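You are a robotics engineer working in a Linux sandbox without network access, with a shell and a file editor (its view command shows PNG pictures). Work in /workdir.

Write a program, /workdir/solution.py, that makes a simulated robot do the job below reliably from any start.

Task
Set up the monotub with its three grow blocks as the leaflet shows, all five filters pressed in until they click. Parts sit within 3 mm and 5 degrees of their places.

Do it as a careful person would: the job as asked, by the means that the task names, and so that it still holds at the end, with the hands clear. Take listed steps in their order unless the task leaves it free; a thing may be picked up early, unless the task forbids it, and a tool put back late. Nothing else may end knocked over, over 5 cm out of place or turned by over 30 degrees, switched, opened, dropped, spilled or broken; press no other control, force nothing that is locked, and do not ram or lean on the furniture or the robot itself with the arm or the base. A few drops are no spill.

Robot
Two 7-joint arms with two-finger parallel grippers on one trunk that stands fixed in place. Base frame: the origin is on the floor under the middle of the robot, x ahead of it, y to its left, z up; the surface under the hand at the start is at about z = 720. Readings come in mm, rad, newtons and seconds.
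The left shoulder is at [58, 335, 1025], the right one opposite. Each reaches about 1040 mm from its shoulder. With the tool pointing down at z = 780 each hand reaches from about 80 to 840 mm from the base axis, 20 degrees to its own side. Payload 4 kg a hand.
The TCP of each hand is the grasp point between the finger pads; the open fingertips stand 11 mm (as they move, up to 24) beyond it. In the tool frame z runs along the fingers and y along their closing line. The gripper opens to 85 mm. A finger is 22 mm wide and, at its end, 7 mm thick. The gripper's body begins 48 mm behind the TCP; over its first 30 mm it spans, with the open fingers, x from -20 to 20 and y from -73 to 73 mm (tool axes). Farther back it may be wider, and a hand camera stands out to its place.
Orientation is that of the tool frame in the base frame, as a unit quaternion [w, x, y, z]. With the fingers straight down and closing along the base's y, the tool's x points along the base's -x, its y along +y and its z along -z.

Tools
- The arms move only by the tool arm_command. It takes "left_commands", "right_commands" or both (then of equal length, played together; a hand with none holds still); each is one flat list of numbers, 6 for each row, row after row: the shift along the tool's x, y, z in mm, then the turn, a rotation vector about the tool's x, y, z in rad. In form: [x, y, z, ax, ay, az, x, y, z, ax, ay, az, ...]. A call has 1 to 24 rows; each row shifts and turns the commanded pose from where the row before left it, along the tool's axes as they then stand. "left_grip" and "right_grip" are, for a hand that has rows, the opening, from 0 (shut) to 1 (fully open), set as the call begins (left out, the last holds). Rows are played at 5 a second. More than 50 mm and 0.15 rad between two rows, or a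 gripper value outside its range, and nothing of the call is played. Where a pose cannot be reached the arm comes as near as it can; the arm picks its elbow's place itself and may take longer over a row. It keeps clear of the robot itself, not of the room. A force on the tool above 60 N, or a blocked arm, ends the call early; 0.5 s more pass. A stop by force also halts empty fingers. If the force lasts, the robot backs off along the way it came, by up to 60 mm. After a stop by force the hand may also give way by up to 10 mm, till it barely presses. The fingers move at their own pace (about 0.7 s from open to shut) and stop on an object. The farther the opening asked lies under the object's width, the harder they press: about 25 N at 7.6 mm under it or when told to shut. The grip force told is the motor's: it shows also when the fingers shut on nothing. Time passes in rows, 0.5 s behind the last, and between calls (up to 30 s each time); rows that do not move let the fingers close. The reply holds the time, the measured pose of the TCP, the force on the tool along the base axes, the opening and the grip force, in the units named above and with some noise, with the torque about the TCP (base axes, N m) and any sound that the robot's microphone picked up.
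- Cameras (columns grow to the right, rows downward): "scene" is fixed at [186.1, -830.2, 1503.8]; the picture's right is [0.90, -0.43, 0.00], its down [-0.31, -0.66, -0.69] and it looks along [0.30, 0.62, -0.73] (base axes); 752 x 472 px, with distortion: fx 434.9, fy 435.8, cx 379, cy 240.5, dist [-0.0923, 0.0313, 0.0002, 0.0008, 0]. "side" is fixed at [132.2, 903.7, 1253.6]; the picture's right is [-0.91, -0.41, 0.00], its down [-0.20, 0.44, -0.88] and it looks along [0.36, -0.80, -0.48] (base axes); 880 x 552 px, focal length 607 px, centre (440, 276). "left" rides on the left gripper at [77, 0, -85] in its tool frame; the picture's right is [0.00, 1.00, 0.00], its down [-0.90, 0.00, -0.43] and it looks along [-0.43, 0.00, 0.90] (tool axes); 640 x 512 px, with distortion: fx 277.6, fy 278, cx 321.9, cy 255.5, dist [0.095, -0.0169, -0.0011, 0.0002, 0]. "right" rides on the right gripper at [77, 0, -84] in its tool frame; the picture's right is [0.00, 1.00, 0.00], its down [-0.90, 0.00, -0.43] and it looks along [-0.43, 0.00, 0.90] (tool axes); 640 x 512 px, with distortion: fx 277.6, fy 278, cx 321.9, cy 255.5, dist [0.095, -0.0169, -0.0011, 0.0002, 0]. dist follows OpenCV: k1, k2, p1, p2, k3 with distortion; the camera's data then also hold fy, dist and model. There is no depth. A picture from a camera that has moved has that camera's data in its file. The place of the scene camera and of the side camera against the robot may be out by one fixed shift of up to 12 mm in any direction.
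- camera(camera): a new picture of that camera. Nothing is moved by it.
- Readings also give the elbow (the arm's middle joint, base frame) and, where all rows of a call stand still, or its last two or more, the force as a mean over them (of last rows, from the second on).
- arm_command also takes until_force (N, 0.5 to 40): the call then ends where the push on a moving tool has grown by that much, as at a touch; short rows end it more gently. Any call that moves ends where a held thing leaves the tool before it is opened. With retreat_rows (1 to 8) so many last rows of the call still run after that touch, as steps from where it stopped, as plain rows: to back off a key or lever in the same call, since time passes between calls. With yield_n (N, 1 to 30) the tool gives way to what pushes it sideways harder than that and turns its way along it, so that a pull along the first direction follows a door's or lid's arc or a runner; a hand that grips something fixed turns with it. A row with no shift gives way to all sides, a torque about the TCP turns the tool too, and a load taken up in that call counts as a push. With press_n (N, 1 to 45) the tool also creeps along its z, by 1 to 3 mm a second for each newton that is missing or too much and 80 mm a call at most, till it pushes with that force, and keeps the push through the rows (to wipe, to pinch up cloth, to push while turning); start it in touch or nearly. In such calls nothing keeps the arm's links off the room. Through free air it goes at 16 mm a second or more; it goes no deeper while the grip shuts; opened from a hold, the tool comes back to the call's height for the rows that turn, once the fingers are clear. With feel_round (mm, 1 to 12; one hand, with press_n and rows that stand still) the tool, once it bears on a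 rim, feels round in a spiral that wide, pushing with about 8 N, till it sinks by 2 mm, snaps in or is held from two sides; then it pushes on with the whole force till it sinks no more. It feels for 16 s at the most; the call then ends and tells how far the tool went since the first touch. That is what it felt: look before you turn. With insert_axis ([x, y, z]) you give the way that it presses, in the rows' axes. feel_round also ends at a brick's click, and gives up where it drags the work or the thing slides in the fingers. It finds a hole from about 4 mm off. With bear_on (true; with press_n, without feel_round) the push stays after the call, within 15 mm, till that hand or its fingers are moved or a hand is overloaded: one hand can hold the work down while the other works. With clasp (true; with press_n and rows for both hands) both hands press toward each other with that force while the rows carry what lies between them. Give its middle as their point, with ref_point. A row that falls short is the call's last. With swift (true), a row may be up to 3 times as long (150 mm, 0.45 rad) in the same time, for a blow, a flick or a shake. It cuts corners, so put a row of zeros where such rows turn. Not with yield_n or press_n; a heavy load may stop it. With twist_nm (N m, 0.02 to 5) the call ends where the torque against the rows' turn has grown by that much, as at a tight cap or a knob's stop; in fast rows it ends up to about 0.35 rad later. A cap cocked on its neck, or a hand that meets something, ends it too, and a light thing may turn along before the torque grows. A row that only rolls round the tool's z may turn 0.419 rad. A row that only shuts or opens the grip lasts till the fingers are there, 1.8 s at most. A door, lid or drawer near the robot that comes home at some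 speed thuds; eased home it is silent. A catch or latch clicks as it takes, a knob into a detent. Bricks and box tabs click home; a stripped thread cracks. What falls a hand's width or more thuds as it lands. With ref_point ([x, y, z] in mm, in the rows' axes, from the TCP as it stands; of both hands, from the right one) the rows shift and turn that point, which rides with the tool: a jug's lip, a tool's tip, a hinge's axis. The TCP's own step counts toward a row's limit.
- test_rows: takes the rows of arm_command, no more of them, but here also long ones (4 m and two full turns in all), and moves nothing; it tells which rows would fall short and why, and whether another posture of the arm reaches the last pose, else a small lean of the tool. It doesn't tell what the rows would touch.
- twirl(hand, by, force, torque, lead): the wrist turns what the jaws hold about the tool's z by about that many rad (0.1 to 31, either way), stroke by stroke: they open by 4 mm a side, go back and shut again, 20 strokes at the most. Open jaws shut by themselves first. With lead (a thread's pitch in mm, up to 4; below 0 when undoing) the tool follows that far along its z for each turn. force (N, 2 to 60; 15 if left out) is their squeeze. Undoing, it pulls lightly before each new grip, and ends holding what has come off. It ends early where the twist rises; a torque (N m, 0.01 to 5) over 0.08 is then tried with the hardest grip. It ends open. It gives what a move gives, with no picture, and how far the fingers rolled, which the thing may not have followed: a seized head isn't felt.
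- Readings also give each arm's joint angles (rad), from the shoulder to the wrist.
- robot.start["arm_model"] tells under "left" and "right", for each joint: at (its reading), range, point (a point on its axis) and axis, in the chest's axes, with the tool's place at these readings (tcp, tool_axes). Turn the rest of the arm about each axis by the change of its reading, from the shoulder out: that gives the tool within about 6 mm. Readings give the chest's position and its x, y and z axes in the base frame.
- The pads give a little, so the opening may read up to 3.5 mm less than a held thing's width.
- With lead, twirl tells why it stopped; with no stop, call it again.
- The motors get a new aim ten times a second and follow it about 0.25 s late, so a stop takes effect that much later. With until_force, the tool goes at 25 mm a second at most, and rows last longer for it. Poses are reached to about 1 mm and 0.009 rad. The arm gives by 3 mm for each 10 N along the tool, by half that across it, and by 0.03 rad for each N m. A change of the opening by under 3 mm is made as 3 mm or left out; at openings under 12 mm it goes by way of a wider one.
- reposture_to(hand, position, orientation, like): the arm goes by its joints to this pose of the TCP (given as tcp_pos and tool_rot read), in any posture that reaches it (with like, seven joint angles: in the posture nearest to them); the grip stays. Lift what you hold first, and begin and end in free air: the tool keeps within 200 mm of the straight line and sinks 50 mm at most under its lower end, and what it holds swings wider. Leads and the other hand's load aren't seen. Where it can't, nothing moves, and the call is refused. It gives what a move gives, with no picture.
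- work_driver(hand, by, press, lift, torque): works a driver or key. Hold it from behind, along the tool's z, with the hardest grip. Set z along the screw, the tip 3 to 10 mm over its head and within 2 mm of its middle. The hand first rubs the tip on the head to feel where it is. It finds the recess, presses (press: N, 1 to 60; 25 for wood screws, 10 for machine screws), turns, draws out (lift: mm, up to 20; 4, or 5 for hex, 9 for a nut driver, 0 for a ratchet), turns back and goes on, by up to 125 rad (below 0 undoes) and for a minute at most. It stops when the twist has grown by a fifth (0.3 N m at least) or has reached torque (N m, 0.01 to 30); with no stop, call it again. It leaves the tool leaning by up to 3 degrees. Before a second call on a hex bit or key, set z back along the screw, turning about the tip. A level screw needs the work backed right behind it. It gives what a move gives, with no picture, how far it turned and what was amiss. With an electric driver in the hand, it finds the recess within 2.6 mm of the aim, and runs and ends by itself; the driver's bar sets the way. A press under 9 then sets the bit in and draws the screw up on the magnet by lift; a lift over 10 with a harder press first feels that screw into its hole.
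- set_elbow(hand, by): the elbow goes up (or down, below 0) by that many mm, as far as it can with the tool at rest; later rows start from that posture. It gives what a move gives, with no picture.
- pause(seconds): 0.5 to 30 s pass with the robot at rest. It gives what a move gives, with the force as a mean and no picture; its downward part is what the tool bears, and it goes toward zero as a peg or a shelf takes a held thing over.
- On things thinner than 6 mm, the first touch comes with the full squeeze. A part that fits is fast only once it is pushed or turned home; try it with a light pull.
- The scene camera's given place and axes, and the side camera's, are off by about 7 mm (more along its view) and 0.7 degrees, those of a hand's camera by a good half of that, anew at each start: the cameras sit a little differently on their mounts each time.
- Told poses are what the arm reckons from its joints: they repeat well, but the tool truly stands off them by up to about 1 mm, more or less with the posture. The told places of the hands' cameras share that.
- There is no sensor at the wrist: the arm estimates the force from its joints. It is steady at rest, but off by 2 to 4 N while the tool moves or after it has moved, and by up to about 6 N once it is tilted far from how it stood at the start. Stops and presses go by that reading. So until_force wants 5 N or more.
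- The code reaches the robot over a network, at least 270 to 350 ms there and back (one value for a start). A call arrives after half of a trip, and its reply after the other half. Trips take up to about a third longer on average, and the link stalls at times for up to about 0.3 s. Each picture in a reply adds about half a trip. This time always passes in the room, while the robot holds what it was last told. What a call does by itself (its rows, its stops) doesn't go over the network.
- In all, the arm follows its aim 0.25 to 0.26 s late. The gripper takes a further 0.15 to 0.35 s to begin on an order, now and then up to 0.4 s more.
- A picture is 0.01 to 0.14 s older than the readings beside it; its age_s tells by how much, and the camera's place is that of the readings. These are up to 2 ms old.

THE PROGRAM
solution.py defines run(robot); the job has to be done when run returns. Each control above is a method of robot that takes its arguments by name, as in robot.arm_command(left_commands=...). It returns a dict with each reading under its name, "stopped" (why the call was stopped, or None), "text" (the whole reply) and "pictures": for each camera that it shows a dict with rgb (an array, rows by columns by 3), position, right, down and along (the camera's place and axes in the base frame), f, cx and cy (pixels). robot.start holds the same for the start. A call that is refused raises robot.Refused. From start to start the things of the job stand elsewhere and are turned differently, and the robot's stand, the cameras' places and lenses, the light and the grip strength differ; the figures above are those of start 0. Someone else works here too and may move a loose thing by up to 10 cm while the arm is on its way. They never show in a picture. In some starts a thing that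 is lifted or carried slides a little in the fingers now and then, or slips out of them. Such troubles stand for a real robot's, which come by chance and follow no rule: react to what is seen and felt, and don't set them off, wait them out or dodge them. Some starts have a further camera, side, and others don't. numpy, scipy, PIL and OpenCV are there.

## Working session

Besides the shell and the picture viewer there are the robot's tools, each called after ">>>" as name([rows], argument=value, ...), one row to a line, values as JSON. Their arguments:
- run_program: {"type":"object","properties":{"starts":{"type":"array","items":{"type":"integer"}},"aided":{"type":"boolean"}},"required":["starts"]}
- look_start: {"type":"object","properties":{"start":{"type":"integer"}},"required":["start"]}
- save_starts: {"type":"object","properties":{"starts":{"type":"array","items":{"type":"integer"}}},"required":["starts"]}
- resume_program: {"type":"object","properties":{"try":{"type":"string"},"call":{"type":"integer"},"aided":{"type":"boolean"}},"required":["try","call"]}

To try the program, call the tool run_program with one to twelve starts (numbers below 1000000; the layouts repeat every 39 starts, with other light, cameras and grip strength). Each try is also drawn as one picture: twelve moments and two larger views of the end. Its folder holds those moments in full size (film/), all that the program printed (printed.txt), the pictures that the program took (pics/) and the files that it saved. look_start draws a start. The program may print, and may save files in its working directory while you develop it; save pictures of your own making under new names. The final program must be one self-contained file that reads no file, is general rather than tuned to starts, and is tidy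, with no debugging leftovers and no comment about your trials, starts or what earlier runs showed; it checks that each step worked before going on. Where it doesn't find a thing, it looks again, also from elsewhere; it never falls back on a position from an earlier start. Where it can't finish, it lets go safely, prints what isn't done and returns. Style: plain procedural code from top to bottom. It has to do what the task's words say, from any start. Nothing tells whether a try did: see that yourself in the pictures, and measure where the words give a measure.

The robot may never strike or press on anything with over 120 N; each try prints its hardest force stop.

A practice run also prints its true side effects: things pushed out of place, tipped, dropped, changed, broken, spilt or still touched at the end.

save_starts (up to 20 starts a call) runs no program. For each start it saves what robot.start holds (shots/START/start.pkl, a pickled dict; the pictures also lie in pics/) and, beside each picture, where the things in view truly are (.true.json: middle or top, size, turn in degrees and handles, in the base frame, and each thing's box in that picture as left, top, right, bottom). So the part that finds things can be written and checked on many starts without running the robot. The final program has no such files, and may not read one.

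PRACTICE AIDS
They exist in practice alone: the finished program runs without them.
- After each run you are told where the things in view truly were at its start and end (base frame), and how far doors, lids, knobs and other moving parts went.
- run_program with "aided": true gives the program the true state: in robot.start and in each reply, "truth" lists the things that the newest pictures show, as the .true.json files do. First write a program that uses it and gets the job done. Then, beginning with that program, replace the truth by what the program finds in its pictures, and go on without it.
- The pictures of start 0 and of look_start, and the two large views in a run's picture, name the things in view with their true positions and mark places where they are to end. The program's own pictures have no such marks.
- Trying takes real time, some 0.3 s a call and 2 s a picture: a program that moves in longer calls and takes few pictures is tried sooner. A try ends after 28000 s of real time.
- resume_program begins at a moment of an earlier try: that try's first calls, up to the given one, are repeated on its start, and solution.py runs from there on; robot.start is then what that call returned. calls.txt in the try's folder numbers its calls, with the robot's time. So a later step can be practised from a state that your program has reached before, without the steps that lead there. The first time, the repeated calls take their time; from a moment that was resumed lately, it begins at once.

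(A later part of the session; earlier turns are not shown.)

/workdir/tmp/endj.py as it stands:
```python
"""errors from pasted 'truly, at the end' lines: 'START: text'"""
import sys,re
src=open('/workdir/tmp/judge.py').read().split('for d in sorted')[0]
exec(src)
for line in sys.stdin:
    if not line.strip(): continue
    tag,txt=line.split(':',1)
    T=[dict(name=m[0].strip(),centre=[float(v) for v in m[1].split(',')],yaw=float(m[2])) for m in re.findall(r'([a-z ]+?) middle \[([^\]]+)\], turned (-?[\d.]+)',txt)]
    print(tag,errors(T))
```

>>> run_program(starts=[289,290,291,292,293,294,295,296,297,298])

```text
start 289: the program ran to its end; ended at 952 s after 466 calls; force stops 0; side effects: none; picture: runs/047_start289/film.png
truly, at the start (base frame, mm): monotub middle [500.0, 0.0, 785.0], turned -90.0 degrees; drain grid middle [789.0, 132.0, 740.0], turned 142.0 degrees; grow block middle [694.0, 452.0, 750.0], turned 90.0 degrees; grow block middle [485.0, 483.0, 750.0], turned -84.0 degrees; grow block middle [450.0, 340.0, 750.0], turned 71.0 degrees; monotub lid middle [703.0, -387.0, 740.0], turned -90.0 degrees; humidity gauge middle [487.0, -337.0, 733.0], turned 11.0 degrees; mist nozzle middle [544.0, -446.0, 742.0], turned 159.0 degrees; air fan middle [462.0, -538.0, 732.0], turned -142.0 degrees; vent filter middle [422.0, 198.0, 738.0], turned -56.0 degrees; vent filter middle [533.0, 245.0, 738.0], turned -59.0 degrees; vent filter middle [410.0, -270.0, 738.0], turned -33.0 degrees; vent filter middle [491.0, -238.0, 738.0], turned -27.0 degrees; fan filter middle [414.0, -433.0, 729.0], turned -78.0 degrees
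truly, at the end (base frame, mm): monotub middle [501.0, 1.0, 785.0], turned -90.0 degrees; drain grid middle [501.0, 0.0, 744.0], turned 90.0 degrees; grow block middle [501.0, 83.0, 762.0], turned 90.0 degrees; grow block middle [501.0, -81.0, 762.0], turned -90.0 degrees; grow block middle [501.0, 0.0, 762.0], turned 90.0 degrees; monotub lid middle [500.0, 1.0, 860.0], turned -90.0 degrees; humidity gauge middle [542.0, 89.0, 859.0], turned -66.0 degrees; mist nozzle middle [450.0, 88.0, 867.0], turned 170.0 degrees; air fan middle [500.0, -84.0, 866.0], turned 0.0 degrees; vent filter middle [455.0, 158.0, 812.0], turned 1.0 degrees; vent filter middle [545.0, 159.0, 812.0], turned 1.0 degrees; vent filter middle [456.0, -157.0, 812.0], turned 180.0 degrees; vent filter middle [546.0, -157.0, 812.0], turned 180.0 degrees; fan filter middle [500.0, -84.0, 881.0], turned 162.0 degrees
Looking again, as the fan filter slipped out of the fingers.
The monotub is set up.

start 290: the program ran to its end; ended at 856 s after 436 calls; force stops 0; side effects: none; picture: runs/047_start290/film.png
truly, at the start (base frame, mm): monotub middle [518.0, -112.0, 785.0], turned 85.0 degrees; drain grid middle [812.0, 252.0, 740.0], turned 128.0 degrees; grow block middle [511.0, 423.0, 750.0], turned 94.0 degrees; grow block middle [514.0, 285.0, 750.0], turned -58.0 degrees; grow block middle [786.0, -93.0, 750.0], turned -29.0 degrees; monotub lid middle [765.0, -420.0, 740.0], turned 89.0 degrees; humidity gauge middle [498.0, -412.0, 733.0], turned 89.0 degrees; mist nozzle middle [503.0, -528.0, 742.0], turned -6.0 degrees; air fan middle [595.0, -457.0, 732.0], turned 24.0 degrees; vent filter middle [457.0, 151.0, 738.0], turned -40.0 degrees; vent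 filter middle [579.0, 143.0, 738.0], turned -23.0 degrees; vent filter middle [481.0, -334.0, 738.0], turned -56.0 degrees; vent filter middle [589.0, -365.0, 738.0], turned 9.0 degrees; fan filter middle [619.0, -686.0, 729.0], turned 114.0 degrees
truly, at the end (base frame, mm): monotub middle [519.0, -109.0, 785.0], turned 84.0 degrees; drain grid middle [521.0, -109.0, 744.0], turned 84.0 degrees; grow block middle [512.0, -192.0, 762.0], turned 85.0 degrees; grow block middle [528.0, -27.0, 762.0], turned -96.0 degrees; grow block middle [520.0, -108.0, 762.0], turned -95.0 degrees; monotub lid middle [519.0, -109.0, 860.0], turned 85.0 degrees; humidity gauge middle [469.0, -192.0, 859.0], turned 112.0 degrees; mist nozzle middle [561.0, -201.0, 867.0], turned 20.0 degrees; air fan middle [528.0, -23.0, 866.0], turned -5.0 degrees; vent filter middle [490.0, 52.0, 812.0], turned 174.0 degrees; vent filter middle [579.0, 43.0, 812.0], turned -5.0 degrees; vent filter middle [459.0, -262.0, 812.0], turned 1.0 degrees; vent filter middle [549.0, -271.0, 812.0], turned 174.0 degrees; fan filter middle [528.0, -23.0, 881.0], turned 59.0 degrees
The monotub is set up.

start 291: the program ran to its end; ended at 928 s after 436 calls; force stops 0; side effects: none; picture: runs/047_start291/film.png
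truly, at the start (base frame, mm): monotub middle [479.0, -22.0, 785.0], turned -105.0 degrees; drain grid middle [739.0, 356.0, 740.0], turned -16.0 degrees; grow block middle [317.0, 503.0, 750.0], turned -176.0 degrees; grow block middle [380.0, 316.0, 750.0], turned 48.0 degrees; grow block middle [747.0, 42.0, 750.0], turned 152.0 degrees; monotub lid middle [589.0, -387.0, 740.0], turned -93.0 degrees; humidity gauge middle [392.0, -572.0, 733.0], turned 2.0 degrees; mist nozzle middle [426.0, -367.0, 742.0], turned -119.0 degrees; air fan middle [294.0, -378.0, 732.0], turned 19.0 degrees; vent filter middle [307.0, 142.0, 738.0], turned -39.0 degrees; vent filter middle [403.0, 189.0, 738.0], turned -27.0 degrees; vent filter middle [316.0, -280.0, 738.0], turned -9.0 degrees; vent filter middle [431.0, -283.0, 738.0], turned -45.0 degrees; fan filter middle [299.0, -508.0, 729.0], turned 158.0 degrees; leaflet middle [821.0, -277.0, 853.0], turned -89.0 degrees
truly, at the end (base frame, mm): monotub middle [481.0, -18.0, 785.0], turned -105.0 degrees; drain grid middle [481.0, -17.0, 744.0], turned -105.0 degrees; grow block middle [460.0, -97.0, 762.0], turned 76.0 degrees; grow block middle [503.0, 62.0, 762.0], turned 75.0 degrees; grow block middle [481.0, -18.0, 762.0], turned 75.0 degrees; monotub lid middle [482.0, -18.0, 860.0], turned -105.0 degrees; humidity gauge middle [546.0, 56.0, 859.0], turned -133.0 degrees; mist nozzle middle [457.0, 80.0, 867.0], turned 179.0 degrees; air fan middle [459.0, -99.0, 866.0], turned 75.0 degrees; vent filter middle [477.0, 146.0, 812.0], turned 163.0 degrees; vent filter middle [564.0, 124.0, 812.0], turned -14.0 degrees; vent filter middle [397.0, -159.0, 812.0], turned -13.0 degrees; vent filter middle [484.0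, -182.0, 812.0], turned -13.0 degrees; fan filter middle [459.0, -99.0, 881.0], turned -126.0 degrees
The monotub is set up.

start 292: the program ran to its end; ended at 921 s after 469 calls; force stops 0; side effects: none; picture: runs/047_start292/film.png
truly, at the start (base frame, mm): monotub middle [681.0, -11.0, 785.0], turned -62.0 degrees; drain grid middle [877.0, 370.0, 740.0], turned 26.0 degrees; grow block middle [614.0, 589.0, 750.0], turned -92.0 degrees; grow block middle [611.0, 365.0, 750.0], turned 2.0 degrees; grow block middle [491.0, 299.0, 750.0], turned 1.0 degrees; monotub lid middle [783.0, -350.0, 740.0], turned -90.0 degrees; humidity gauge middle [589.0, -384.0, 733.0], turned -6.0 degrees; mist nozzle middle [520.0, -378.0, 742.0], turned -11.0 degrees; air fan middle [605.0, -480.0, 732.0], turned 16.0 degrees; vent filter middle [562.0, 212.0, 738.0], turned -15.0 degrees; vent filter middle [622.0, 266.0, 738.0], turned -26.0 degrees; vent filter middle [565.0, -269.0, 738.0], turned -24.0 degrees; vent filter middle [638.0, -242.0, 738.0], turned -20.0 degrees; fan filter middle [490.0, -231.0, 729.0], turned -2.0 degrees
truly, at the end (base frame, mm): monotub middle [684.0, -13.0, 785.0], turned -62.0 degrees; drain grid middle [684.0, -13.0, 744.0], turned 118.0 degrees; grow block middle [644.0, 60.0, 762.0], turned -63.0 degrees; grow block middle [722.0, -86.0, 762.0], turned -62.0 degrees; grow block middle [683.0, -13.0, 762.0], turned 117.0 degrees; monotub lid middle [682.0, -13.0, 860.0], turned -63.0 degrees; humidity gauge middle [679.0, 84.0, 859.0], turned 69.0 degrees; mist nozzle middle [597.0, 43.0, 867.0], turned 61.0 degrees; air fan middle [721.0, -89.0, 866.0], turned 27.0 degrees; vent filter middle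 [650.0, 147.0, 812.0], turned 29.0 degrees; vent filter middle [571.0, 106.0, 812.0], turned 169.0 degrees; vent filter middle [797.0, -132.0, 812.0], turned 28.0 degrees; vent filter middle [717.0, -174.0, 812.0], turned 46.0 degrees; fan filter middle [721.0, -89.0, 881.0], turned -65.0 degrees
The monotub is set up.

start 293: the program ran to its end; ended at 960 s after 463 calls; force stops 0; side effects: none; picture: runs/047_start293/film.png
truly, at the start (base frame, mm): monotub middle [603.0, 134.0, 785.0], turned 1.0 degrees; drain grid middle [788.0, 432.0, 740.0], turned 84.0 degrees; grow block middle [603.0, 629.0, 750.0], turned -89.0 degrees; grow block middle [510.0, 518.0, 750.0], turned 127.0 degrees; grow block middle [545.0, 383.0, 750.0], turned 95.0 degrees; monotub lid middle [731.0, -321.0, 740.0], turned -94.0 degrees; humidity gauge middle [466.0, -96.0, 733.0], turned -43.0 degrees; mist nozzle middle [459.0, -407.0, 742.0], turned -124.0 degrees; air fan middle [543.0, -478.0, 732.0], turned 11.0 degrees; vent filter middle [505.0, 303.0, 738.0], turned -35.0 degrees; vent filter middle [607.0, 293.0, 738.0], turned -45.0 degrees; vent filter middle [507.0, -221.0, 738.0], turned -55.0 degrees; vent filter middle [565.0, -154.0, 738.0], turned -59.0 degrees; fan filter middle [551.0, -298.0, 729.0], turned 109.0 degrees
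truly, at the end (base frame, mm): monotub middle [576.0, 137.0, 785.0], turned 1.0 degrees; drain grid middle [577.0, 138.0, 744.0], turned 1.0 degrees; grow block middle [495.0, 136.0, 762.0], turned -179.0 degrees; grow block middle [659.0, 138.0, 762.0], turned 2.0 degrees; grow block middle [577.0, 137.0, 762.0], turned 2.0 degrees; monotub lid middle [574.0, 138.0, 860.0], turned 1.0 degrees; humidity gauge middle [485.0, 178.0, 859.0], turned -26.0 degrees; mist nozzle middle [488.0, 86.0, 867.0], turned 121.0 degrees; air fan middle [659.0, 141.0, 866.0], turned 91.0 degrees; vent filter middle [733.0, 186.0, 812.0], turned 91.0 degrees; vent filter middle [735.0, 96.0, 812.0], turned 91.0 degrees; vent filter middle [417.0, 179.0, 812.0], turned 91.0 degrees; vent filter middle [419.0, 89.0, 812.0], turned 91.0 degrees; fan filter middle [659.0, 141.0, 881.0], turned -169.0 degrees
The monotub is set up.

start 294: the program ran to its end; ended at 927 s after 472 calls; force stops 0; side effects: none; picture: runs/047_start294/film.png
truly, at the start (base frame, mm): monotub middle [550.0, -150.0, 785.0], turned -90.0 degrees; drain grid middle [925.0, 90.0, 740.0], turned -61.0 degrees; grow block middle [493.0, 401.0, 750.0], turned -22.0 degrees; grow block middle [500.0, 269.0, 750.0], turned -99.0 degrees; grow block middle [601.0, 172.0, 750.0], turned -94.0 degrees; monotub lid middle [734.0, -505.0, 740.0], turned -91.0 degrees; humidity gauge middle [754.0, -216.0, 733.0], turned 92.0 degrees; mist nozzle middle [525.0, -334.0, 742.0], turned 147.0 degrees; air fan middle [491.0, -699.0, 732.0], turned -158.0 degrees; vent filter middle [588.0, 27.0, 738.0], turned -24.0 degrees; vent filter middle [685.0, 64.0, 738.0], turned -10.0 degrees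; vent filter middle [443.0, -363.0, 738.0], turned -49.0 degrees; vent filter middle [545.0, -422.0, 738.0], turned -51.0 degrees; fan filter middle [577.0, -684.0, 729.0], turned -14.0 degrees
truly, at the end (base frame, mm): monotub middle [552.0, -150.0, 785.0], turned -90.0 degrees; drain grid middle [553.0, -148.0, 744.0], turned -90.0 degrees; grow block middle [552.0, -66.0, 762.0], turned -91.0 degrees; grow block middle [551.0, -231.0, 762.0], turned -89.0 degrees; grow block middle [552.0, -149.0, 762.0], turned -90.0 degrees; monotub lid middle [552.0, -148.0, 860.0], turned -90.0 degrees; humidity gauge middle [594.0, -60.0, 859.0], turned 166.0 degrees; mist nozzle middle [502.0, -60.0, 867.0], turned -75.0 degrees; air fan middle [553.0, -233.0, 866.0], turned 0.0 degrees; vent filter middle [506.0, 8.0, 812.0], turned 6.0 degrees; vent filter middle [596.0, 8.0, 812.0], turned 180.0 degrees; vent filter middle [508.0, -308.0, 812.0], turned 2.0 degrees; vent filter middle [598.0, -307.0, 812.0], turned 1.0 degrees; fan filter middle [553.0, -233.0, 881.0], turned 150.0 degrees
Looking again, as the mist nozzle slipped out of the fingers.
The monotub is set up.

start 295: the program ran to its end; ended at 937 s after 449 calls; force stops 0; side effects: none; picture: runs/047_start295/film.png
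truly, at the start (base frame, mm): monotub middle [479.0, -86.0, 785.0], turned 0.0 degrees; drain grid middle [721.0, 248.0, 740.0], turned 80.0 degrees; grow block middle [362.0, 425.0, 750.0], turned -16.0 degrees; grow block middle [403.0, 273.0, 750.0], turned -100.0 degrees; grow block middle [400.0, 165.0, 750.0], turned -87.0 degrees; monotub lid middle [628.0, -458.0, 740.0], turned -91.0 degrees; humidity gauge middle [428.0, -505.0, 733.0], turned -146.0 degrees; mist nozzle middle [364.0, -695.0, 742.0], turned -5.0 degrees; air fan middle [396.0, -604.0, 732.0], turned -70.0 degrees; vent filter middle [349.0, 50.0, 738.0], turned -24.0 degrees; vent filter middle [512.0, 73.0, 738.0], turned -49.0 degrees; vent filter middle [353.0, -275.0, 738.0], turned -50.0 degrees; vent filter middle [443.0, -428.0, 738.0], turned -38.0 degrees; fan filter middle [436.0, -333.0, 729.0], turned 72.0 degrees
truly, at the end (base frame, mm): monotub middle [480.0, -88.0, 785.0], turned -1.0 degrees; drain grid middle [479.0, -89.0, 744.0], turned -1.0 degrees; grow block middle [397.0, -88.0, 762.0], turned 179.0 degrees; grow block middle [561.0, -89.0, 762.0], turned 179.0 degrees; grow block middle [479.0, -89.0, 762.0], turned 180.0 degrees; monotub lid middle [480.0, -89.0, 860.0], turned -1.0 degrees; humidity gauge middle [392.0, -47.0, 859.0], turned -104.0 degrees; mist nozzle middle [391.0, -138.0, 867.0], turned 42.0 degrees; air fan middle [565.0, -89.0, 866.0], turned -1.0 degrees; vent filter middle [323.0, -42.0, 812.0], turned -91.0 degrees; vent filter middle [639.0, -45.0, 812.0], turned 88.0 degrees; vent filter middle [322.0, -132.0, 812.0], turned -90.0 degrees; vent filter middle [638.0, -135.0, 812.0], turned -91.0 degrees; fan filter middle [565.0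, -89.0, 881.0], turned 11.0 degrees
The monotub is set up.

start 296: the program ran to its end; ended at 1297 s after 578 calls; force stops 0; side effects: none; picture: runs/047_start296/film.png
truly, at the start (base frame, mm): monotub middle [501.0, -86.0, 785.0], turned -171.0 degrees; drain grid middle [717.0, 244.0, 740.0], turned 42.0 degrees; grow block middle [324.0, 491.0, 750.0], turned 100.0 degrees; grow block middle [367.0, 402.0, 750.0], turned -91.0 degrees; grow block middle [351.0, 300.0, 750.0], turned -105.0 degrees; monotub lid middle [583.0, -400.0, 740.0], turned -90.0 degrees; humidity gauge middle [365.0, -412.0, 733.0], turned -56.0 degrees; mist nozzle middle [376.0, -603.0, 742.0], turned 83.0 degrees; air fan middle [413.0, -665.0, 732.0], turned 1.0 degrees; vent filter middle [397.0, 149.0, 738.0], turned -16.0 degrees; vent filter middle [326.0, 212.0, 738.0], turned -34.0 degrees; vent filter middle [363.0, -283.0, 738.0], turned -42.0 degrees; vent filter middle [381.0, -340.0, 738.0], turned -13.0 degrees; fan filter middle [365.0, -499.0, 729.0], turned -98.0 degrees; leaflet middle [814.0, -356.0, 853.0], turned -90.0 degrees
truly, at the end (base frame, mm): monotub middle [504.0, -90.0, 785.0], turned -172.0 degrees; drain grid middle [504.0, -90.0, 744.0], turned 9.0 degrees; grow block middle [422.0, -103.0, 762.0], turned 8.0 degrees; grow block middle [585.0, -79.0, 762.0], turned -172.0 degrees; grow block middle [504.0, -91.0, 762.0], turned -172.0 degrees; monotub lid middle [503.0, -90.0, 860.0], turned 8.0 degrees; humidity gauge middle [410.0, -60.0, 859.0], turned -108.0 degrees; mist nozzle middle [423.0, -151.0, 867.0], turned 151.0 degrees; air fan middle [588.0, -78.0, 866.0], turned -171.0 degrees; vent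 filter middle [341.0, -68.0, 812.0], turned 100.0 degrees; vent filter middle [354.0, -157.0, 812.0], turned 99.0 degrees; vent filter middle [653.0, -23.0, 812.0], turned 99.0 degrees; vent filter middle [666.0, -112.0, 812.0], turned -95.0 degrees; fan filter middle [588.0, -78.0, 881.0], turned -119.0 degrees
Looking again, as no vent filter is found that can be brought to its place.
Looking again, as no vent filter is found that can be brought to its place.
Looking again, as no vent filter is found that can be brought to its place.
The monotub is set up.

start 297: the program ran to its end; ended at 944 s after 460 calls; force stops 0; side effects: none; picture: runs/047_start297/film.png
truly, at the start (base frame, mm): monotub middle [570.0, 43.0, 785.0], turned 178.0 degrees; drain grid middle [796.0, 344.0, 740.0], turned 151.0 degrees; grow block middle [689.0, 571.0, 750.0], turned -62.0 degrees; grow block middle [516.0, 504.0, 750.0], turned 39.0 degrees; grow block middle [532.0, 366.0, 750.0], turned -100.0 degrees; monotub lid middle [735.0, -317.0, 740.0], turned -95.0 degrees; humidity gauge middle [550.0, -338.0, 733.0], turned -79.0 degrees; mist nozzle middle [540.0, -113.0, 742.0], turned 149.0 degrees; air fan middle [562.0, -587.0, 732.0], turned 15.0 degrees; vent filter middle [459.0, 246.0, 738.0], turned -21.0 degrees; vent filter middle [518.0, 222.0, 738.0], turned -56.0 degrees; vent filter middle [497.0, -169.0, 738.0], turned -30.0 degrees; vent filter middle [650.0, -119.0, 738.0], turned 10.0 degrees; fan filter middle [523.0, -507.0, 729.0], turned 175.0 degrees
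truly, at the end (base frame, mm): monotub middle [573.0, 43.0, 785.0], turned 177.0 degrees; drain grid middle [574.0, 43.0, 744.0], turned -3.0 degrees; grow block middle [491.0, 46.0, 762.0], turned 178.0 degrees; grow block middle [657.0, 39.0, 762.0], turned -3.0 degrees; grow block middle [573.0, 43.0, 762.0], turned 177.0 degrees; monotub lid middle [575.0, 42.0, 860.0], turned -2.0 degrees; humidity gauge middle [488.0, 87.0, 859.0], turned -49.0 degrees; mist nozzle middle [485.0, -5.0, 867.0], turned 166.0 degrees; air fan middle [659.0, 38.0, 866.0], turned 87.0 degrees; vent filter middle [417.0, 95.0, 812.0], turned -93.0 degrees; vent filter middle [733.0, 81.0, 812.0], turned 87.0 degrees; vent filter middle [729.0, -9.0, 812.0], turned 87.0 degrees; vent filter middle [413.0, 5.0, 812.0], turned -91.0 degrees; fan filter middle [659.0, 38.0, 881.0], turned -142.0 degrees
The monotub is set up.

start 298: the program ran to its end; ended at 959 s after 471 calls; force stops 0; side effects: none; picture: runs/047_start298/film.png
truly, at the start (base frame, mm): monotub middle [576.0, -146.0, 785.0], turned 172.0 degrees; drain grid middle [806.0, 169.0, 740.0], turned -11.0 degrees; grow block middle [509.0, 487.0, 750.0], turned -110.0 degrees; grow block middle [479.0, 356.0, 750.0], turned -81.0 degrees; grow block middle [503.0, 236.0, 750.0], turned 94.0 degrees; monotub lid middle [683.0, -450.0, 740.0], turned -90.0 degrees; humidity gauge middle [525.0, -494.0, 733.0], turned 139.0 degrees; mist nozzle middle [396.0, -462.0, 742.0], turned 14.0 degrees; air fan middle [500.0, -593.0, 732.0], turned 84.0 degrees; vent filter middle [428.0, 140.0, 738.0], turned -28.0 degrees; vent filter middle [555.0, 49.0, 738.0], turned 2.0 degrees; vent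 filter middle [458.0, -328.0, 738.0], turned -30.0 degrees; vent filter middle [531.0, -340.0, 738.0], turned -34.0 degrees; fan filter middle [413.0, -566.0, 729.0], turned 41.0 degrees
truly, at the end (base frame, mm): monotub middle [575.0, -150.0, 785.0], turned 172.0 degrees; drain grid middle [574.0, -150.0, 744.0], turned -7.0 degrees; grow block middle [493.0, -139.0, 762.0], turned 173.0 degrees; grow block middle [656.0, -161.0, 762.0], turned 171.0 degrees; grow block middle [575.0, -151.0, 762.0], turned -7.0 degrees; monotub lid middle [575.0, -150.0, 860.0], turned -8.0 degrees; humidity gauge middle [493.0, -96.0, 859.0], turned 164.0 degrees; mist nozzle middle [481.0, -187.0, 867.0], turned 35.0 degrees; air fan middle [659.0, -161.0, 866.0], turned 172.0 degrees; vent filter middle [425.0, -84.0, 812.0], turned 83.0 degrees; vent filter middle [738.0, -127.0, 812.0], turned -97.0 degrees; vent filter middle [412.0, -173.0, 812.0], turned -97.0 degrees; vent filter middle [725.0, -216.0, 812.0], turned 82.0 degrees; fan filter middle [659.0, -161.0, 881.0], turned 155.0 degrees
Looking again, as the humidity gauge slipped out of the fingers.
The monotub is set up.
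```

```bash
cd /workdir && cp solution.py tmp/final_047.py && ls runs/047_start296 && python3 tmp/endj.py <<'E'
289: monotub middle [501.0, 1.0, 785.0], turned -90.0 degrees; drain grid middle [501.0, 0.0, 744.0], turned 90.0 degrees; grow block middle [501.0, 83.0, 762.0], turned 90.0 degrees; grow block middle [501.0, -81.0, 762.0], turned -90.0 degrees; grow block middle [501.0, 0.0, 762.0], turned 90.0 degrees; monotub lid middle [500.0, 1.0, 860.0], turned -90.0 degrees; humidity gauge middle [542.0, 89.0, 859.0], turned -66.0 degrees; mist nozzle middle [450.0, 88.0, 867.0], turned 170.0 degrees; air fan middle [500.0, -84.0, 866.0], turned 0.0 degrees; vent filter middle [455.0, 158.0, 812.0], turned 1.0 degrees; vent filter middle [545.0, 159.0, 812.0], turned 1.0 degrees; vent filter middle [456.0, -157.0, 812.0], turned 180.0 degrees; vent filter middle [546.0, -157.0, 812.0], turned 180.0 degrees; fan filter middle [500.0, -84.0, 881.0], turned 162.0 degrees
290: monotub middle [519.0, -109.0, 785.0], turned 84.0 degrees; drain grid middle [521.0, -109.0, 744.0], turned 84.0 degrees; grow block middle [512.0, -192.0, 762.0], turned 85.0 degrees; grow block middle [528.0, -27.0, 762.0], turned -96.0 degrees; grow block middle [520.0, -108.0, 762.0], turned -95.0 degrees; monotub lid middle [519.0, -109.0, 860.0], turned 85.0 degrees; humidity gauge middle [469.0, -192.0, 859.0], turned 112.0 degrees; mist nozzle middle [561.0, -201.0, 867.0], turned 20.0 degrees; air fan middle [528.0, -23.0, 866.0], turned -5.0 degrees; vent filter middle [490.0, 52.0, 812.0], turned 174.0 degrees; vent filter middle [579.0, 43.0, 812.0], turned -5.0 degrees; vent filter middle [459.0, -262.0, 812.0], turned 1.0 degrees; vent filter middle [549.0, -271.0, 812.0], turned 174.0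 degrees; fan filter middle [528.0, -23.0, 881.0], turned 59.0 degrees
291: monotub middle [481.0, -18.0, 785.0], turned -105.0 degrees; drain grid middle [481.0, -17.0, 744.0], turned -105.0 degrees; grow block middle [460.0, -97.0, 762.0], turned 76.0 degrees; grow block middle [503.0, 62.0, 762.0], turned 75.0 degrees; grow block middle [481.0, -18.0, 762.0], turned 75.0 degrees; monotub lid middle [482.0, -18.0, 860.0], turned -105.0 degrees; humidity gauge middle [546.0, 56.0, 859.0], turned -133.0 degrees; mist nozzle middle [457.0, 80.0, 867.0], turned 179.0 degrees; air fan middle [459.0, -99.0, 866.0], turned 75.0 degrees; vent filter middle [477.0, 146.0, 812.0], turned 163.0 degrees; vent filter middle [564.0, 124.0, 812.0], turned -14.0 degrees; vent filter middle [397.0, -159.0, 812.0], turned -13.0 degrees; vent filter middle [484.0, -182.0, 812.0], turned -13.0 degrees; fan filter middle [459.0, -99.0, 881.0], turned -126.0 degrees
292: monotub middle [684.0, -13.0, 785.0], turned -62.0 degrees; drain grid middle [684.0, -13.0, 744.0], turned 118.0 degrees; grow block middle [644.0, 60.0, 762.0], turned -63.0 degrees; grow block middle [722.0, -86.0, 762.0], turned -62.0 degrees; grow block middle [683.0, -13.0, 762.0], turned 117.0 degrees; monotub lid middle [682.0, -13.0, 860.0], turned -63.0 degrees; humidity gauge middle [679.0, 84.0, 859.0], turned 69.0 degrees; mist nozzle middle [597.0, 43.0, 867.0], turned 61.0 degrees; air fan middle [721.0, -89.0, 866.0], turned 27.0 degrees; vent filter middle [650.0, 147.0, 812.0], turned 29.0 degrees; vent filter middle [571.0, 106.0, 812.0], turned 169.0 degrees; vent filter middle [797.0, -132.0, 812.0], turned 28.0 degrees; vent filter middle [717.0, -174.0, 812.0], turned 46.0 degrees; fan filter middle [721.0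, -89.0, 881.0], turned -65.0 degrees
293: monotub middle [576.0, 137.0, 785.0], turned 1.0 degrees; drain grid middle [577.0, 138.0, 744.0], turned 1.0 degrees; grow block middle [495.0, 136.0, 762.0], turned -179.0 degrees; grow block middle [659.0, 138.0, 762.0], turned 2.0 degrees; grow block middle [577.0, 137.0, 762.0], turned 2.0 degrees; monotub lid middle [574.0, 138.0, 860.0], turned 1.0 degrees; humidity gauge middle [485.0, 178.0, 859.0], turned -26.0 degrees; mist nozzle middle [488.0, 86.0, 867.0], turned 121.0 degrees; air fan middle [659.0, 141.0, 866.0], turned 91.0 degrees; vent filter middle [733.0, 186.0, 812.0], turned 91.0 degrees; vent filter middle [735.0, 96.0, 812.0], turned 91.0 degrees; vent filter middle [417.0, 179.0, 812.0], turned 91.0 degrees; vent filter middle [419.0, 89.0, 812.0], turned 91.0 degrees; fan filter middle [659.0, 141.0, 881.0], turned -169.0 degrees
294: monotub middle [552.0, -150.0, 785.0], turned -90.0 degrees; drain grid middle [553.0, -148.0, 744.0], turned -90.0 degrees; grow block middle [552.0, -66.0, 762.0], turned -91.0 degrees; grow block middle [551.0, -231.0, 762.0], turned -89.0 degrees; grow block middle [552.0, -149.0, 762.0], turned -90.0 degrees; monotub lid middle [552.0, -148.0, 860.0], turned -90.0 degrees; humidity gauge middle [594.0, -60.0, 859.0], turned 166.0 degrees; mist nozzle middle [502.0, -60.0, 867.0], turned -75.0 degrees; air fan middle [553.0, -233.0, 866.0], turned 0.0 degrees; vent filter middle [506.0, 8.0, 812.0], turned 6.0 degrees; vent filter middle [596.0, 8.0, 812.0], turned 180.0 degrees; vent filter middle [508.0, -308.0, 812.0], turned 2.0 degrees; vent filter middle [598.0, -307.0, 812.0], turned 1.0 degrees; fan filter middle [553.0, -233.0, 881.0], turned 150.0 degrees
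295: monotub middle [480.0, -88.0, 785.0], turned -1.0 degrees; drain grid middle [479.0, -89.0, 744.0], turned -1.0 degrees; grow block middle [397.0, -88.0, 762.0], turned 179.0 degrees; grow block middle [561.0, -89.0, 762.0], turned 179.0 degrees; grow block middle [479.0, -89.0, 762.0], turned 180.0 degrees; monotub lid middle [480.0, -89.0, 860.0], turned -1.0 degrees; humidity gauge middle [392.0, -47.0, 859.0], turned -104.0 degrees; mist nozzle middle [391.0, -138.0, 867.0], turned 42.0 degrees; air fan middle [565.0, -89.0, 866.0], turned -1.0 degrees; vent filter middle [323.0, -42.0, 812.0], turned -91.0 degrees; vent filter middle [639.0, -45.0, 812.0], turned 88.0 degrees; vent filter middle [322.0, -132.0, 812.0], turned -90.0 degrees; vent filter middle [638.0, -135.0, 812.0], turned -91.0 degrees; fan filter middle [565.0, -89.0, 881.0], turned 11.0 degrees
296: monotub middle [504.0, -90.0, 785.0], turned -172.0 degrees; drain grid middle [504.0, -90.0, 744.0], turned 9.0 degrees; grow block middle [422.0, -103.0, 762.0], turned 8.0 degrees; grow block middle [585.0, -79.0, 762.0], turned -172.0 degrees; grow block middle [504.0, -91.0, 762.0], turned -172.0 degrees; monotub lid middle [503.0, -90.0, 860.0], turned 8.0 degrees; humidity gauge middle [410.0, -60.0, 859.0], turned -108.0 degrees; mist nozzle middle [423.0, -151.0, 867.0], turned 151.0 degrees; air fan middle [588.0, -78.0, 866.0], turned -171.0 degrees; vent filter middle [341.0, -68.0, 812.0], turned 100.0 degrees; vent filter middle [354.0, -157.0, 812.0], turned 99.0 degrees; vent filter middle [653.0, -23.0, 812.0], turned 99.0 degrees; vent filter middle [666.0, -112.0, 812.0], turned -95.0 degrees; fan filter middle [588.0, -78.0, 881.0], turned -119.0 degrees
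297: monotub middle [573.0, 43.0, 785.0], turned 177.0 degrees; drain grid middle [574.0, 43.0, 744.0], turned -3.0 degrees; grow block middle [491.0, 46.0, 762.0], turned 178.0 degrees; grow block middle [657.0, 39.0, 762.0], turned -3.0 degrees; grow block middle [573.0, 43.0, 762.0], turned 177.0 degrees; monotub lid middle [575.0, 42.0, 860.0], turned -2.0 degrees; humidity gauge middle [488.0, 87.0, 859.0], turned -49.0 degrees; mist nozzle middle [485.0, -5.0, 867.0], turned 166.0 degrees; air fan middle [659.0, 38.0, 866.0], turned 87.0 degrees; vent filter middle [417.0, 95.0, 812.0], turned -93.0 degrees; vent filter middle [733.0, 81.0, 812.0], turned 87.0 degrees; vent filter middle [729.0, -9.0, 812.0], turned 87.0 degrees; vent filter middle [413.0, 5.0, 812.0], turned -91.0 degrees; fan filter middle [659.0, 38.0, 881.0], turned -142.0 degrees
298: monotub middle [575.0, -150.0, 785.0], turned 172.0 degrees; drain grid middle [574.0, -150.0, 744.0], turned -7.0 degrees; grow block middle [493.0, -139.0, 762.0], turned 173.0 degrees; grow block middle [656.0, -161.0, 762.0], turned 171.0 degrees; grow block middle [575.0, -151.0, 762.0], turned -7.0 degrees; monotub lid middle [575.0, -150.0, 860.0], turned -8.0 degrees; humidity gauge middle [493.0, -96.0, 859.0], turned 164.0 degrees; mist nozzle middle [481.0, -187.0, 867.0], turned 35.0 degrees; air fan middle [659.0, -161.0, 866.0], turned 172.0 degrees; vent filter middle [425.0, -84.0, 812.0], turned 83.0 degrees; vent filter middle [738.0, -127.0, 812.0], turned -97.0 degrees; vent filter middle [412.0, -173.0, 812.0], turned -97.0 degrees; vent filter middle [725.0, -216.0, 812.0], turned 82.0 degrees; fan filter middle [659.0, -161.0, 881.0], turned 155.0 degrees
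E
```

```text
calls.txt
film
film.png
pics
printed.txt
solution.py
289 G1.0 B0.5 B0.5 B1.0 V1.4 V1.0 V0.0 V0.0 L1.0 N1.0 H0.0 F0.0 C0.0
290 G2.0 B1.9 B0.4 B1.4 V1.1 V1.3 V1.4 V1.8 L0.0 N0.1 H1.1 F2.1 C2.1
291 G1.0 B0.8 B0.7 B0.0 V1.5 V1.7 V0.4 V0.5 L1.0 N0.5 H0.7 F1.5 C1.5
292 G0.0 B1.3 B0.7 B1.0 V0.8 V1.1 V1.1 V1.5 L2.0 N0.6 H0.7 F0.5 C0.5
293 G1.4 B1.6 B0.7 B1.0 V1.3 V1.3 V0.3 V0.3 L2.2 N1.2 H0.5 F1.5 C1.5
294 G2.2 B1.5 B1.8 B1.0 V1.0 V1.0 V1.0 V1.4 L2.0 N0.0 H0.0 F1.0 C1.0
295 G1.4 B1.5 B1.6 B1.4 V1.8 V0.8 V1.9 V1.1 L1.0 N0.6 H1.7 F1.5 C1.5
296 G0.0 B1.5 B0.8 B1.0 V0.6 V0.5 V1.3 V0.9 L1.0 N0.8 H0.7 F0.8 C0.8
297 G1.0 B1.4 B1.6 B0.0 V1.3 V1.3 V1.3 V1.3 L2.2 N0.3 H0.5 F1.4 C1.4
298 G1.0 B0.6 B0.8 B1.0 V0.6 V0.5 V0.5 V0.6 L0.0 N0.3 H0.7 F0.8 C0.8
```

View /workdir/runs/047_start296/film.png

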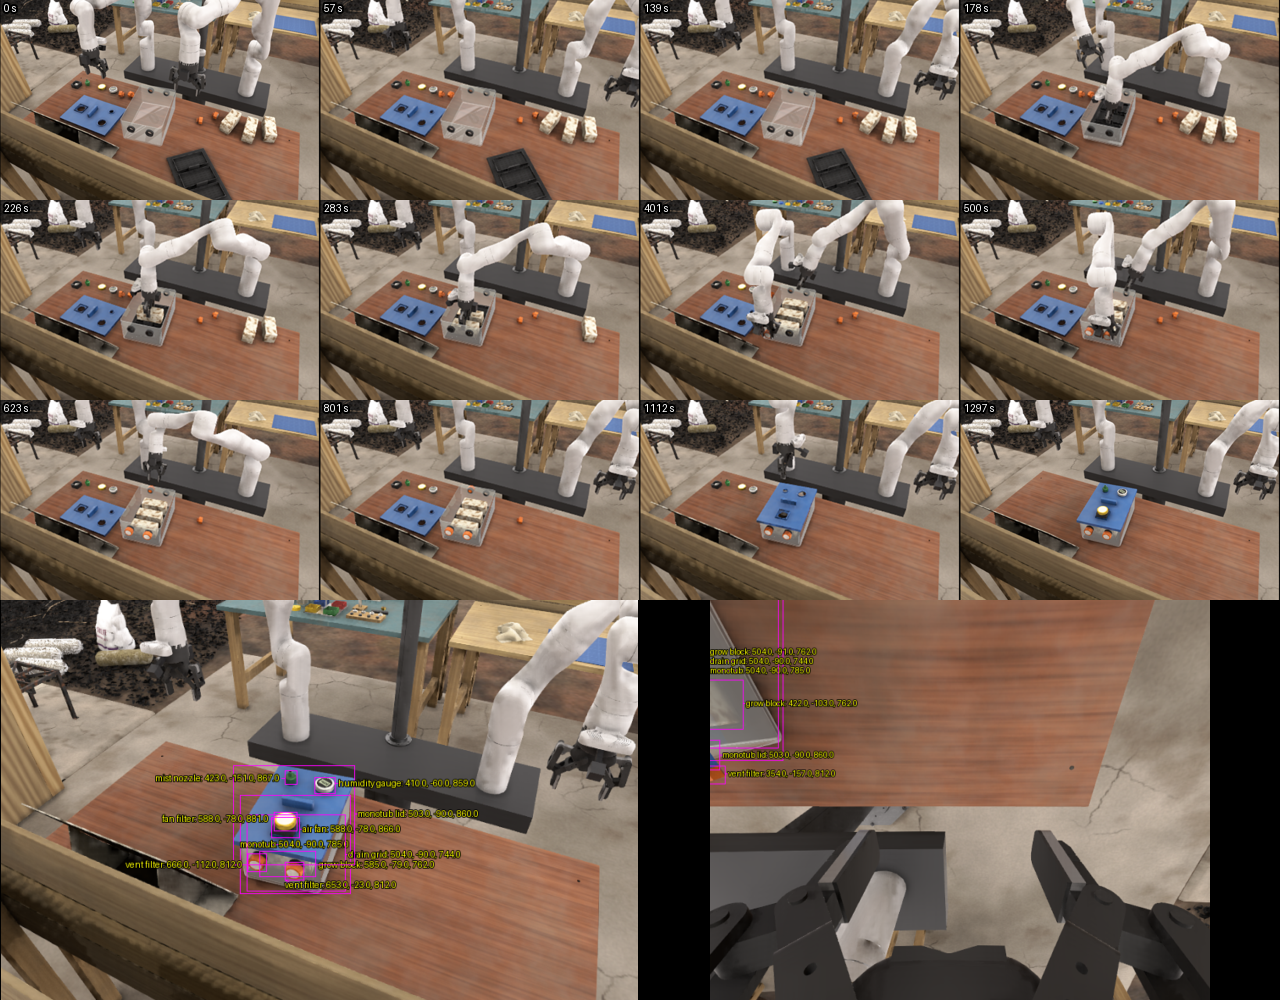

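```bash
cd /workdir && ./build.sh && sed -n 120,250p src/f_act.py
```

```text
2115 solution.py
        travel(hand, PARKED[hand], OPEN)


# ---------------------------------------------------------------- looking over the table

def tour():
    """Pictures of the whole table from above, each time from other places."""
    shift = np.array([(0, 0, 0), (-70, 60, -30), (50, -40, 20)][KIT.tours % 3])
    KIT.tours += 1
    views = []
    for hand in HANDS:
        unflip(hand)
        if BOT.tool[hand][2, 3] < 980:
            park(hand)
    for place, pitch in (((560, 480, 1150), 5), ((430, 340, 1120), 12), ((720, 270, 1150), 30)):
        move({hand: [viewpoint((place + shift) * (1, SIDE[hand], 1), 180, pitch)] for hand in HANDS}, opening=OPEN)
        views += [look(hand) for hand in HANDS]
    for hand in HANDS:
        post = viewpoint(((560, 90, 1170) + shift) * (1, SIDE[hand], 1), 90 * SIDE[hand], 20)
        move({hand: [post], OTHER[hand]: [PARKED[OTHER[hand]]]})
        views.append(look(hand))
    return views


def views_round(place, radius):
    """Close pictures, from four sides, of something at a place."""
    views, distance, heights = [], 70 + 0.85 * radius, terrain(130)
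    for side in spokes(4, 0.5):
        eye = place + distance * np.r_[side, 1.5]
        post = cheapest([post for hand in HANDS for post in posts_for(hand, place, eye, heights)],
                        lambda post: 5 * (views != [] and post.hand != views[-1].hand))
        if post:
            park(OTHER[post.hand])
            travel(post.hand, post.tool, OPEN)
            views.append(look(post.hand))
    return views


def examine(thing, overview):
    """Finds a thing that may have fallen, wherever and however it lies."""
    for place in sightings(thing, overview):
        thing.sought.append(place)
        views = views_round(place, thing.kind.radius)
        result = len(views) > 1 and fit_fallen(thing, views, place)
        if result and result.share > thing.kind.sure - 0.12:
            settle(thing, result.pose)
            if tilt_of(thing.pose) < 5 and thing.pose[2, 3] < TABLE + 3:
                thing.pose = at(*thing.pose[:2, 3], TABLE) @ rz(heading(thing.pose[:3, 0]))
            thing.examined = True
            note('EXAMINED', thing.kind.name, show(thing.pose), round(result.share, 2))  #D
            return


def find_all(views, things):
    """Finds things again, or anew where they stand upright. Loose ones that are not found are lost."""
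    for thing in things:
        if not (known(thing) and locate(thing, views)):
            result = search(thing, views, *WHOLE_TABLE)
            if result:
                settle(thing, result.pose)
            elif not thing.placed:
                lose(thing)


def survey():
    """Looks for everything on the table again, closely for the things that are in doubt or not found."""
    views = tour()
    for thing in loose_ones():
        if thing.doubtful:
            lose(thing)
    find_all(views, [KIT.top] + list(filter(known, loose_ones())))
    for thing in loose_ones():
        if not known(thing):
            examine(thing, views)
        thing.doubtful = False


def first_survey():
    """Calibrates the hand cameras on the fingers and the things, and finds the things."""
    views = [view_of(hand, BOT.robot.start['pictures'][hand]) for hand in HANDS] + tour()
    for view in views[2:4]:
        find_pads(view)
    calibrate(views, [], (3, 2, 2))
    unsure = [thing for thing in KIT.things if thing.kind.radius > 50]
    for attempt in range(4):
        if attempt > 1:
            views += tour()
        for thing in unsure:
            lose(thing)
        find_all(views, unsure)
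        calibrate(views, list(filter(known, KIT.things)), (7, 5, 4, 3, 2, 2, 1.5))
        unsure = [thing for thing in KIT.things if fit_thing(thing, thing.pose, views).share < thing.kind.sure - 0.03]
        note('UNSURE', attempt, [thing.kind.name for thing in unsure if attempt or known(thing)])  #D
        if not unsure:
            break
    expect(known(KIT.tub), 'the tub cannot be found')
    found = list(filter(known, KIT.things))
    feet = np.concatenate([carry(thing.pose, thing.kind.edges[:, 0])[:, :2] for thing in found])
    KIT.area = np.insert(ConvexHull(feet).equations, 2, 0, axis=1)[None]
    patterns = [speckles(thing.pose, views, solids_of(found, thing)) for thing in found if thing.kind is BLOCK]
    KIT.speckles = [pattern for pattern in patterns if pattern is not None]
    note('survey', [(t.kind.name, show(t.pose)) for t in KIT.things], [show(inv(MOUNT) @ BOT.mount[h]) for h in HANDS])  #D


def stays(thing, view):
    """Finds a thing again, from higher up if need be. Tells whether it still is where it was."""
    hand, before = view.hand, thing.pose
    share = locate(thing, [view])
    sure = share > thing.kind.sure - (0.15 if tilt_of(before) > 45 else 0.08 * (apart(before, thing.pose)[0] < 1.5))
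    if not sure:
        rise(hand, 1080)
        least = 0 if thing.placed or thing.examined else thing.kind.sure
        expect(locate(thing, [look(hand)]) > least, f'the {thing.kind.name} is not as it was')
    distance, angle = apart(before, thing.pose)
    if distance > 8 or (angle > 6 and thing.kind.period):
        return False
    return sure or (go(hand, drawn_out(hand, view.tool)) and creep(hand, view.tool))


def watch(hand):
    """A picture of the tub's rim, best from a corner, past the big part that the other hand holds over it."""
    posts, heights, target = [], terrain(130), carry(KIT.tub.pose, (0, 0, 60))
    for side in spokes(24):
        for post in posts_for(hand, target, carry(KIT.tub.pose, (*300 * side, 290)), heights):
            post.cost += 12 * (side[0] ** 2 - side[1] ** 2) ** 2
            posts.append(post)
    post = cheapest(posts, lambda post: crowding(hand, post.tool, BOT.tool[OTHER[hand]]))
    expect(post, 'there is no place to watch the tub from')
    travel(hand, post.tool, OPEN)
    return look(hand)
```

>>> run_program(starts=[296], aided=true)

```text
start 296: the program ran to its end; ended at 1352 s after 598 calls; force stops 0; side effects: none; picture: runs/048_start296/film.png
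truly, at the start (base frame, mm): monotub middle [501.0, -86.0, 785.0], turned -171.0 degrees; drain grid middle [717.0, 244.0, 740.0], turned 42.0 degrees; grow block middle [324.0, 491.0, 750.0], turned 100.0 degrees; grow block middle [367.0, 402.0, 750.0], turned -91.0 degrees; grow block middle [351.0, 300.0, 750.0], turned -105.0 degrees; monotub lid middle [583.0, -400.0, 740.0], turned -90.0 degrees; humidity gauge middle [365.0, -412.0, 733.0], turned -56.0 degrees; mist nozzle middle [376.0, -603.0, 742.0], turned 83.0 degrees; air fan middle [413.0, -665.0, 732.0], turned 1.0 degrees; vent filter middle [397.0, 149.0, 738.0], turned -16.0 degrees; vent filter middle [326.0, 212.0, 738.0], turned -34.0 degrees; vent filter middle [363.0, -283.0, 738.0], turned -42.0 degrees; vent filter middle [381.0, -340.0, 738.0], turned -13.0 degrees; fan filter middle [365.0, -499.0, 729.0], turned -98.0 degrees; leaflet middle [814.0, -356.0, 853.0], turned -90.0 degrees
truly, at the end (base frame, mm): monotub middle [502.0, -91.0, 785.0], turned -172.0 degrees; drain grid middle [502.0, -91.0, 744.0], turned 7.0 degrees; grow block middle [421.0, -102.0, 762.0], turned 8.0 degrees; grow block middle [584.0, -80.0, 762.0], turned -172.0 degrees; grow block middle [502.0, -91.0, 762.0], turned -172.0 degrees; monotub lid middle [502.0, -91.0, 860.0], turned 8.0 degrees; humidity gauge middle [409.0, -62.0, 859.0], turned -121.0 degrees; mist nozzle middle [422.0, -153.0, 867.0], turned 134.0 degrees; air fan middle [587.0, -81.0, 866.0], turned 97.0 degrees; vent filter middle [339.0, -67.0, 812.0], turned -83.0 degrees; vent filter middle [351.0, -156.0, 812.0], turned -83.0 degrees; vent filter middle [652.0, -25.0, 812.0], turned 98.0 degrees; vent filter middle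 [664.0, -114.0, 812.0], turned 98.0 degrees; fan filter middle [587.0, -81.0, 881.0], turned -136.0 degrees
Looking again, as no vent filter is found that can be brought to its place.
Looking again, as no vent filter is found that can be brought to its place.
Looking again, as no vent filter is found that can be brought to its place.
The monotub is set up.
cpu 238.8 calls 598
```

```bash
cd /workdir && L=runs/048_start296/log.txt; grep -n -E 'UNSURE|survey|SETBACK|EXAMINED' $L | cut -c1-900; grep -E 'search|fallen|sight' $L | grep -i vent | cut -c1-200 | head -50; grep -n '^def ' src/d_track.py
```

```text
7:14 t22 UNSURE 0 []
17:14 t22 UNSURE 1 ['vent filter', 'vent filter']
20:27 t73 UNSURE 2 ['vent filter', 'vent filter']
23:40 t109 UNSURE 3 ['vent filter']
24:40 t109 survey [('tub', '(501.2 -85.5 720.0 | 0.0 -0.0 9.0)'), ('lid', '(583.3 -399.5 720.0 | 0.0 -0.0 -89.9)'), ('drain grid', '(717.8 243.3 720.0 | 0.0 0.0 42.2)'), ('grow block', '(367.8 401.9 720.0 | -0.0 0.0 89.0)'), ('grow block', '(351.4 299.6 720.0 | -0.0 0.0 74.9)'), ('grow block', '(324.5 490.7 720.0 | 0.0 0.0 -80.2)'), ('vent filter', '(381.3 -339.7 720.0 | 0.0 0.0 -75.2)'), ('vent filter', '(363.2 -283.4 720.0 | 0.0 0.0 -104.3)'), ('vent filter', '(326.4 212.4 720.0 | -0.0 0.0 84.0)'), ('vent filter', '(620.0 -40.0 -2000.0 | 0.0 0.0 0.0)'), ('mist nozzle', '(376.2 -602.8 720.0 | 0.0 -0.0 0.8)'), ('humidity gauge', '(365.3 -411.8 720.0 | 0.0 -0.0 -0.9)'), ('fan', '(413.3 -664.4 720.0 | -0.0 -0.0 1.3)'), ('fan filter', '(365.6 -498.5 720.0 | 0.0 0.0 0.3)')] ['(-5.1 -0.8 4.4 | -0.2 -0.1 -0.2)', '(3.3 3.4 -1.1 | -0.4 0.1 -0.2)']
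154:282 t624 SETBACK no vent filter is found that can be brought to its place
201:327 t752 SETBACK no vent filter is found that can be brought to its place
249:374 t890 SETBACK no vent filter is found that can be brought to its place
283:409 t998 EXAMINED vent filter (397.1 148.8 720.0 | 0.0 0.0 101.7) 0.88
14 t22 search vent filter ('(381.4 -339.6 720.0 | 0.0 0.0 -75.2)', (0.92), (1.63), 249)
14 t22 search vent filter ('(363.3 -283.4 720.0 | 0.0 0.0 -104.3)', (0.87), (1.61), 189)
14 t22 search vent filter None
14 t22 search vent filter None
27 t73 search vent filter None
27 t73 search vent filter None
40 t109 search vent filter ('(326.5 212.4 720.0 | -0.0 0.0 84.1)', (0.86), (1.27), 652)
40 t109 search vent filter None
308 t691 search vent filter None
318 t724 search vent filter None
327 t752 search vent filter None
357 t842 search vent filter None
366 t866 search vent filter None
374 t890 search vent filter None
400 t974 search vent filter None
409 t998 search vent filter ('(397.1 148.8 720.0 | -0.0 -0.0 101.7)', (0.88), (1.17), 283)
13:def known(thing):
17:def lose(thing):
23:def loose_ones(*kinds):
29:def company(thing):
34:def fit_thing(thing, pose, views, play=RESTING):
40:def search(thing, views, middle, half):
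59:def likest(kind, pose, other):
64:def settle(thing, pose):
71:def trim(thing, view):
80:def best_near(attempt, pose, enough, radii):
89:def fit_near(thing, views, enough=0.8):
93:def fit_filled_tub(pose, views, radii=()):
102:def measure_contents(view):
110:def locate(thing, views):
135:def find_in_hand(thing, view):
154:def on_edge(kind):
161:def sightings(thing, views):
178:def fit_fallen(thing, views, place):
```

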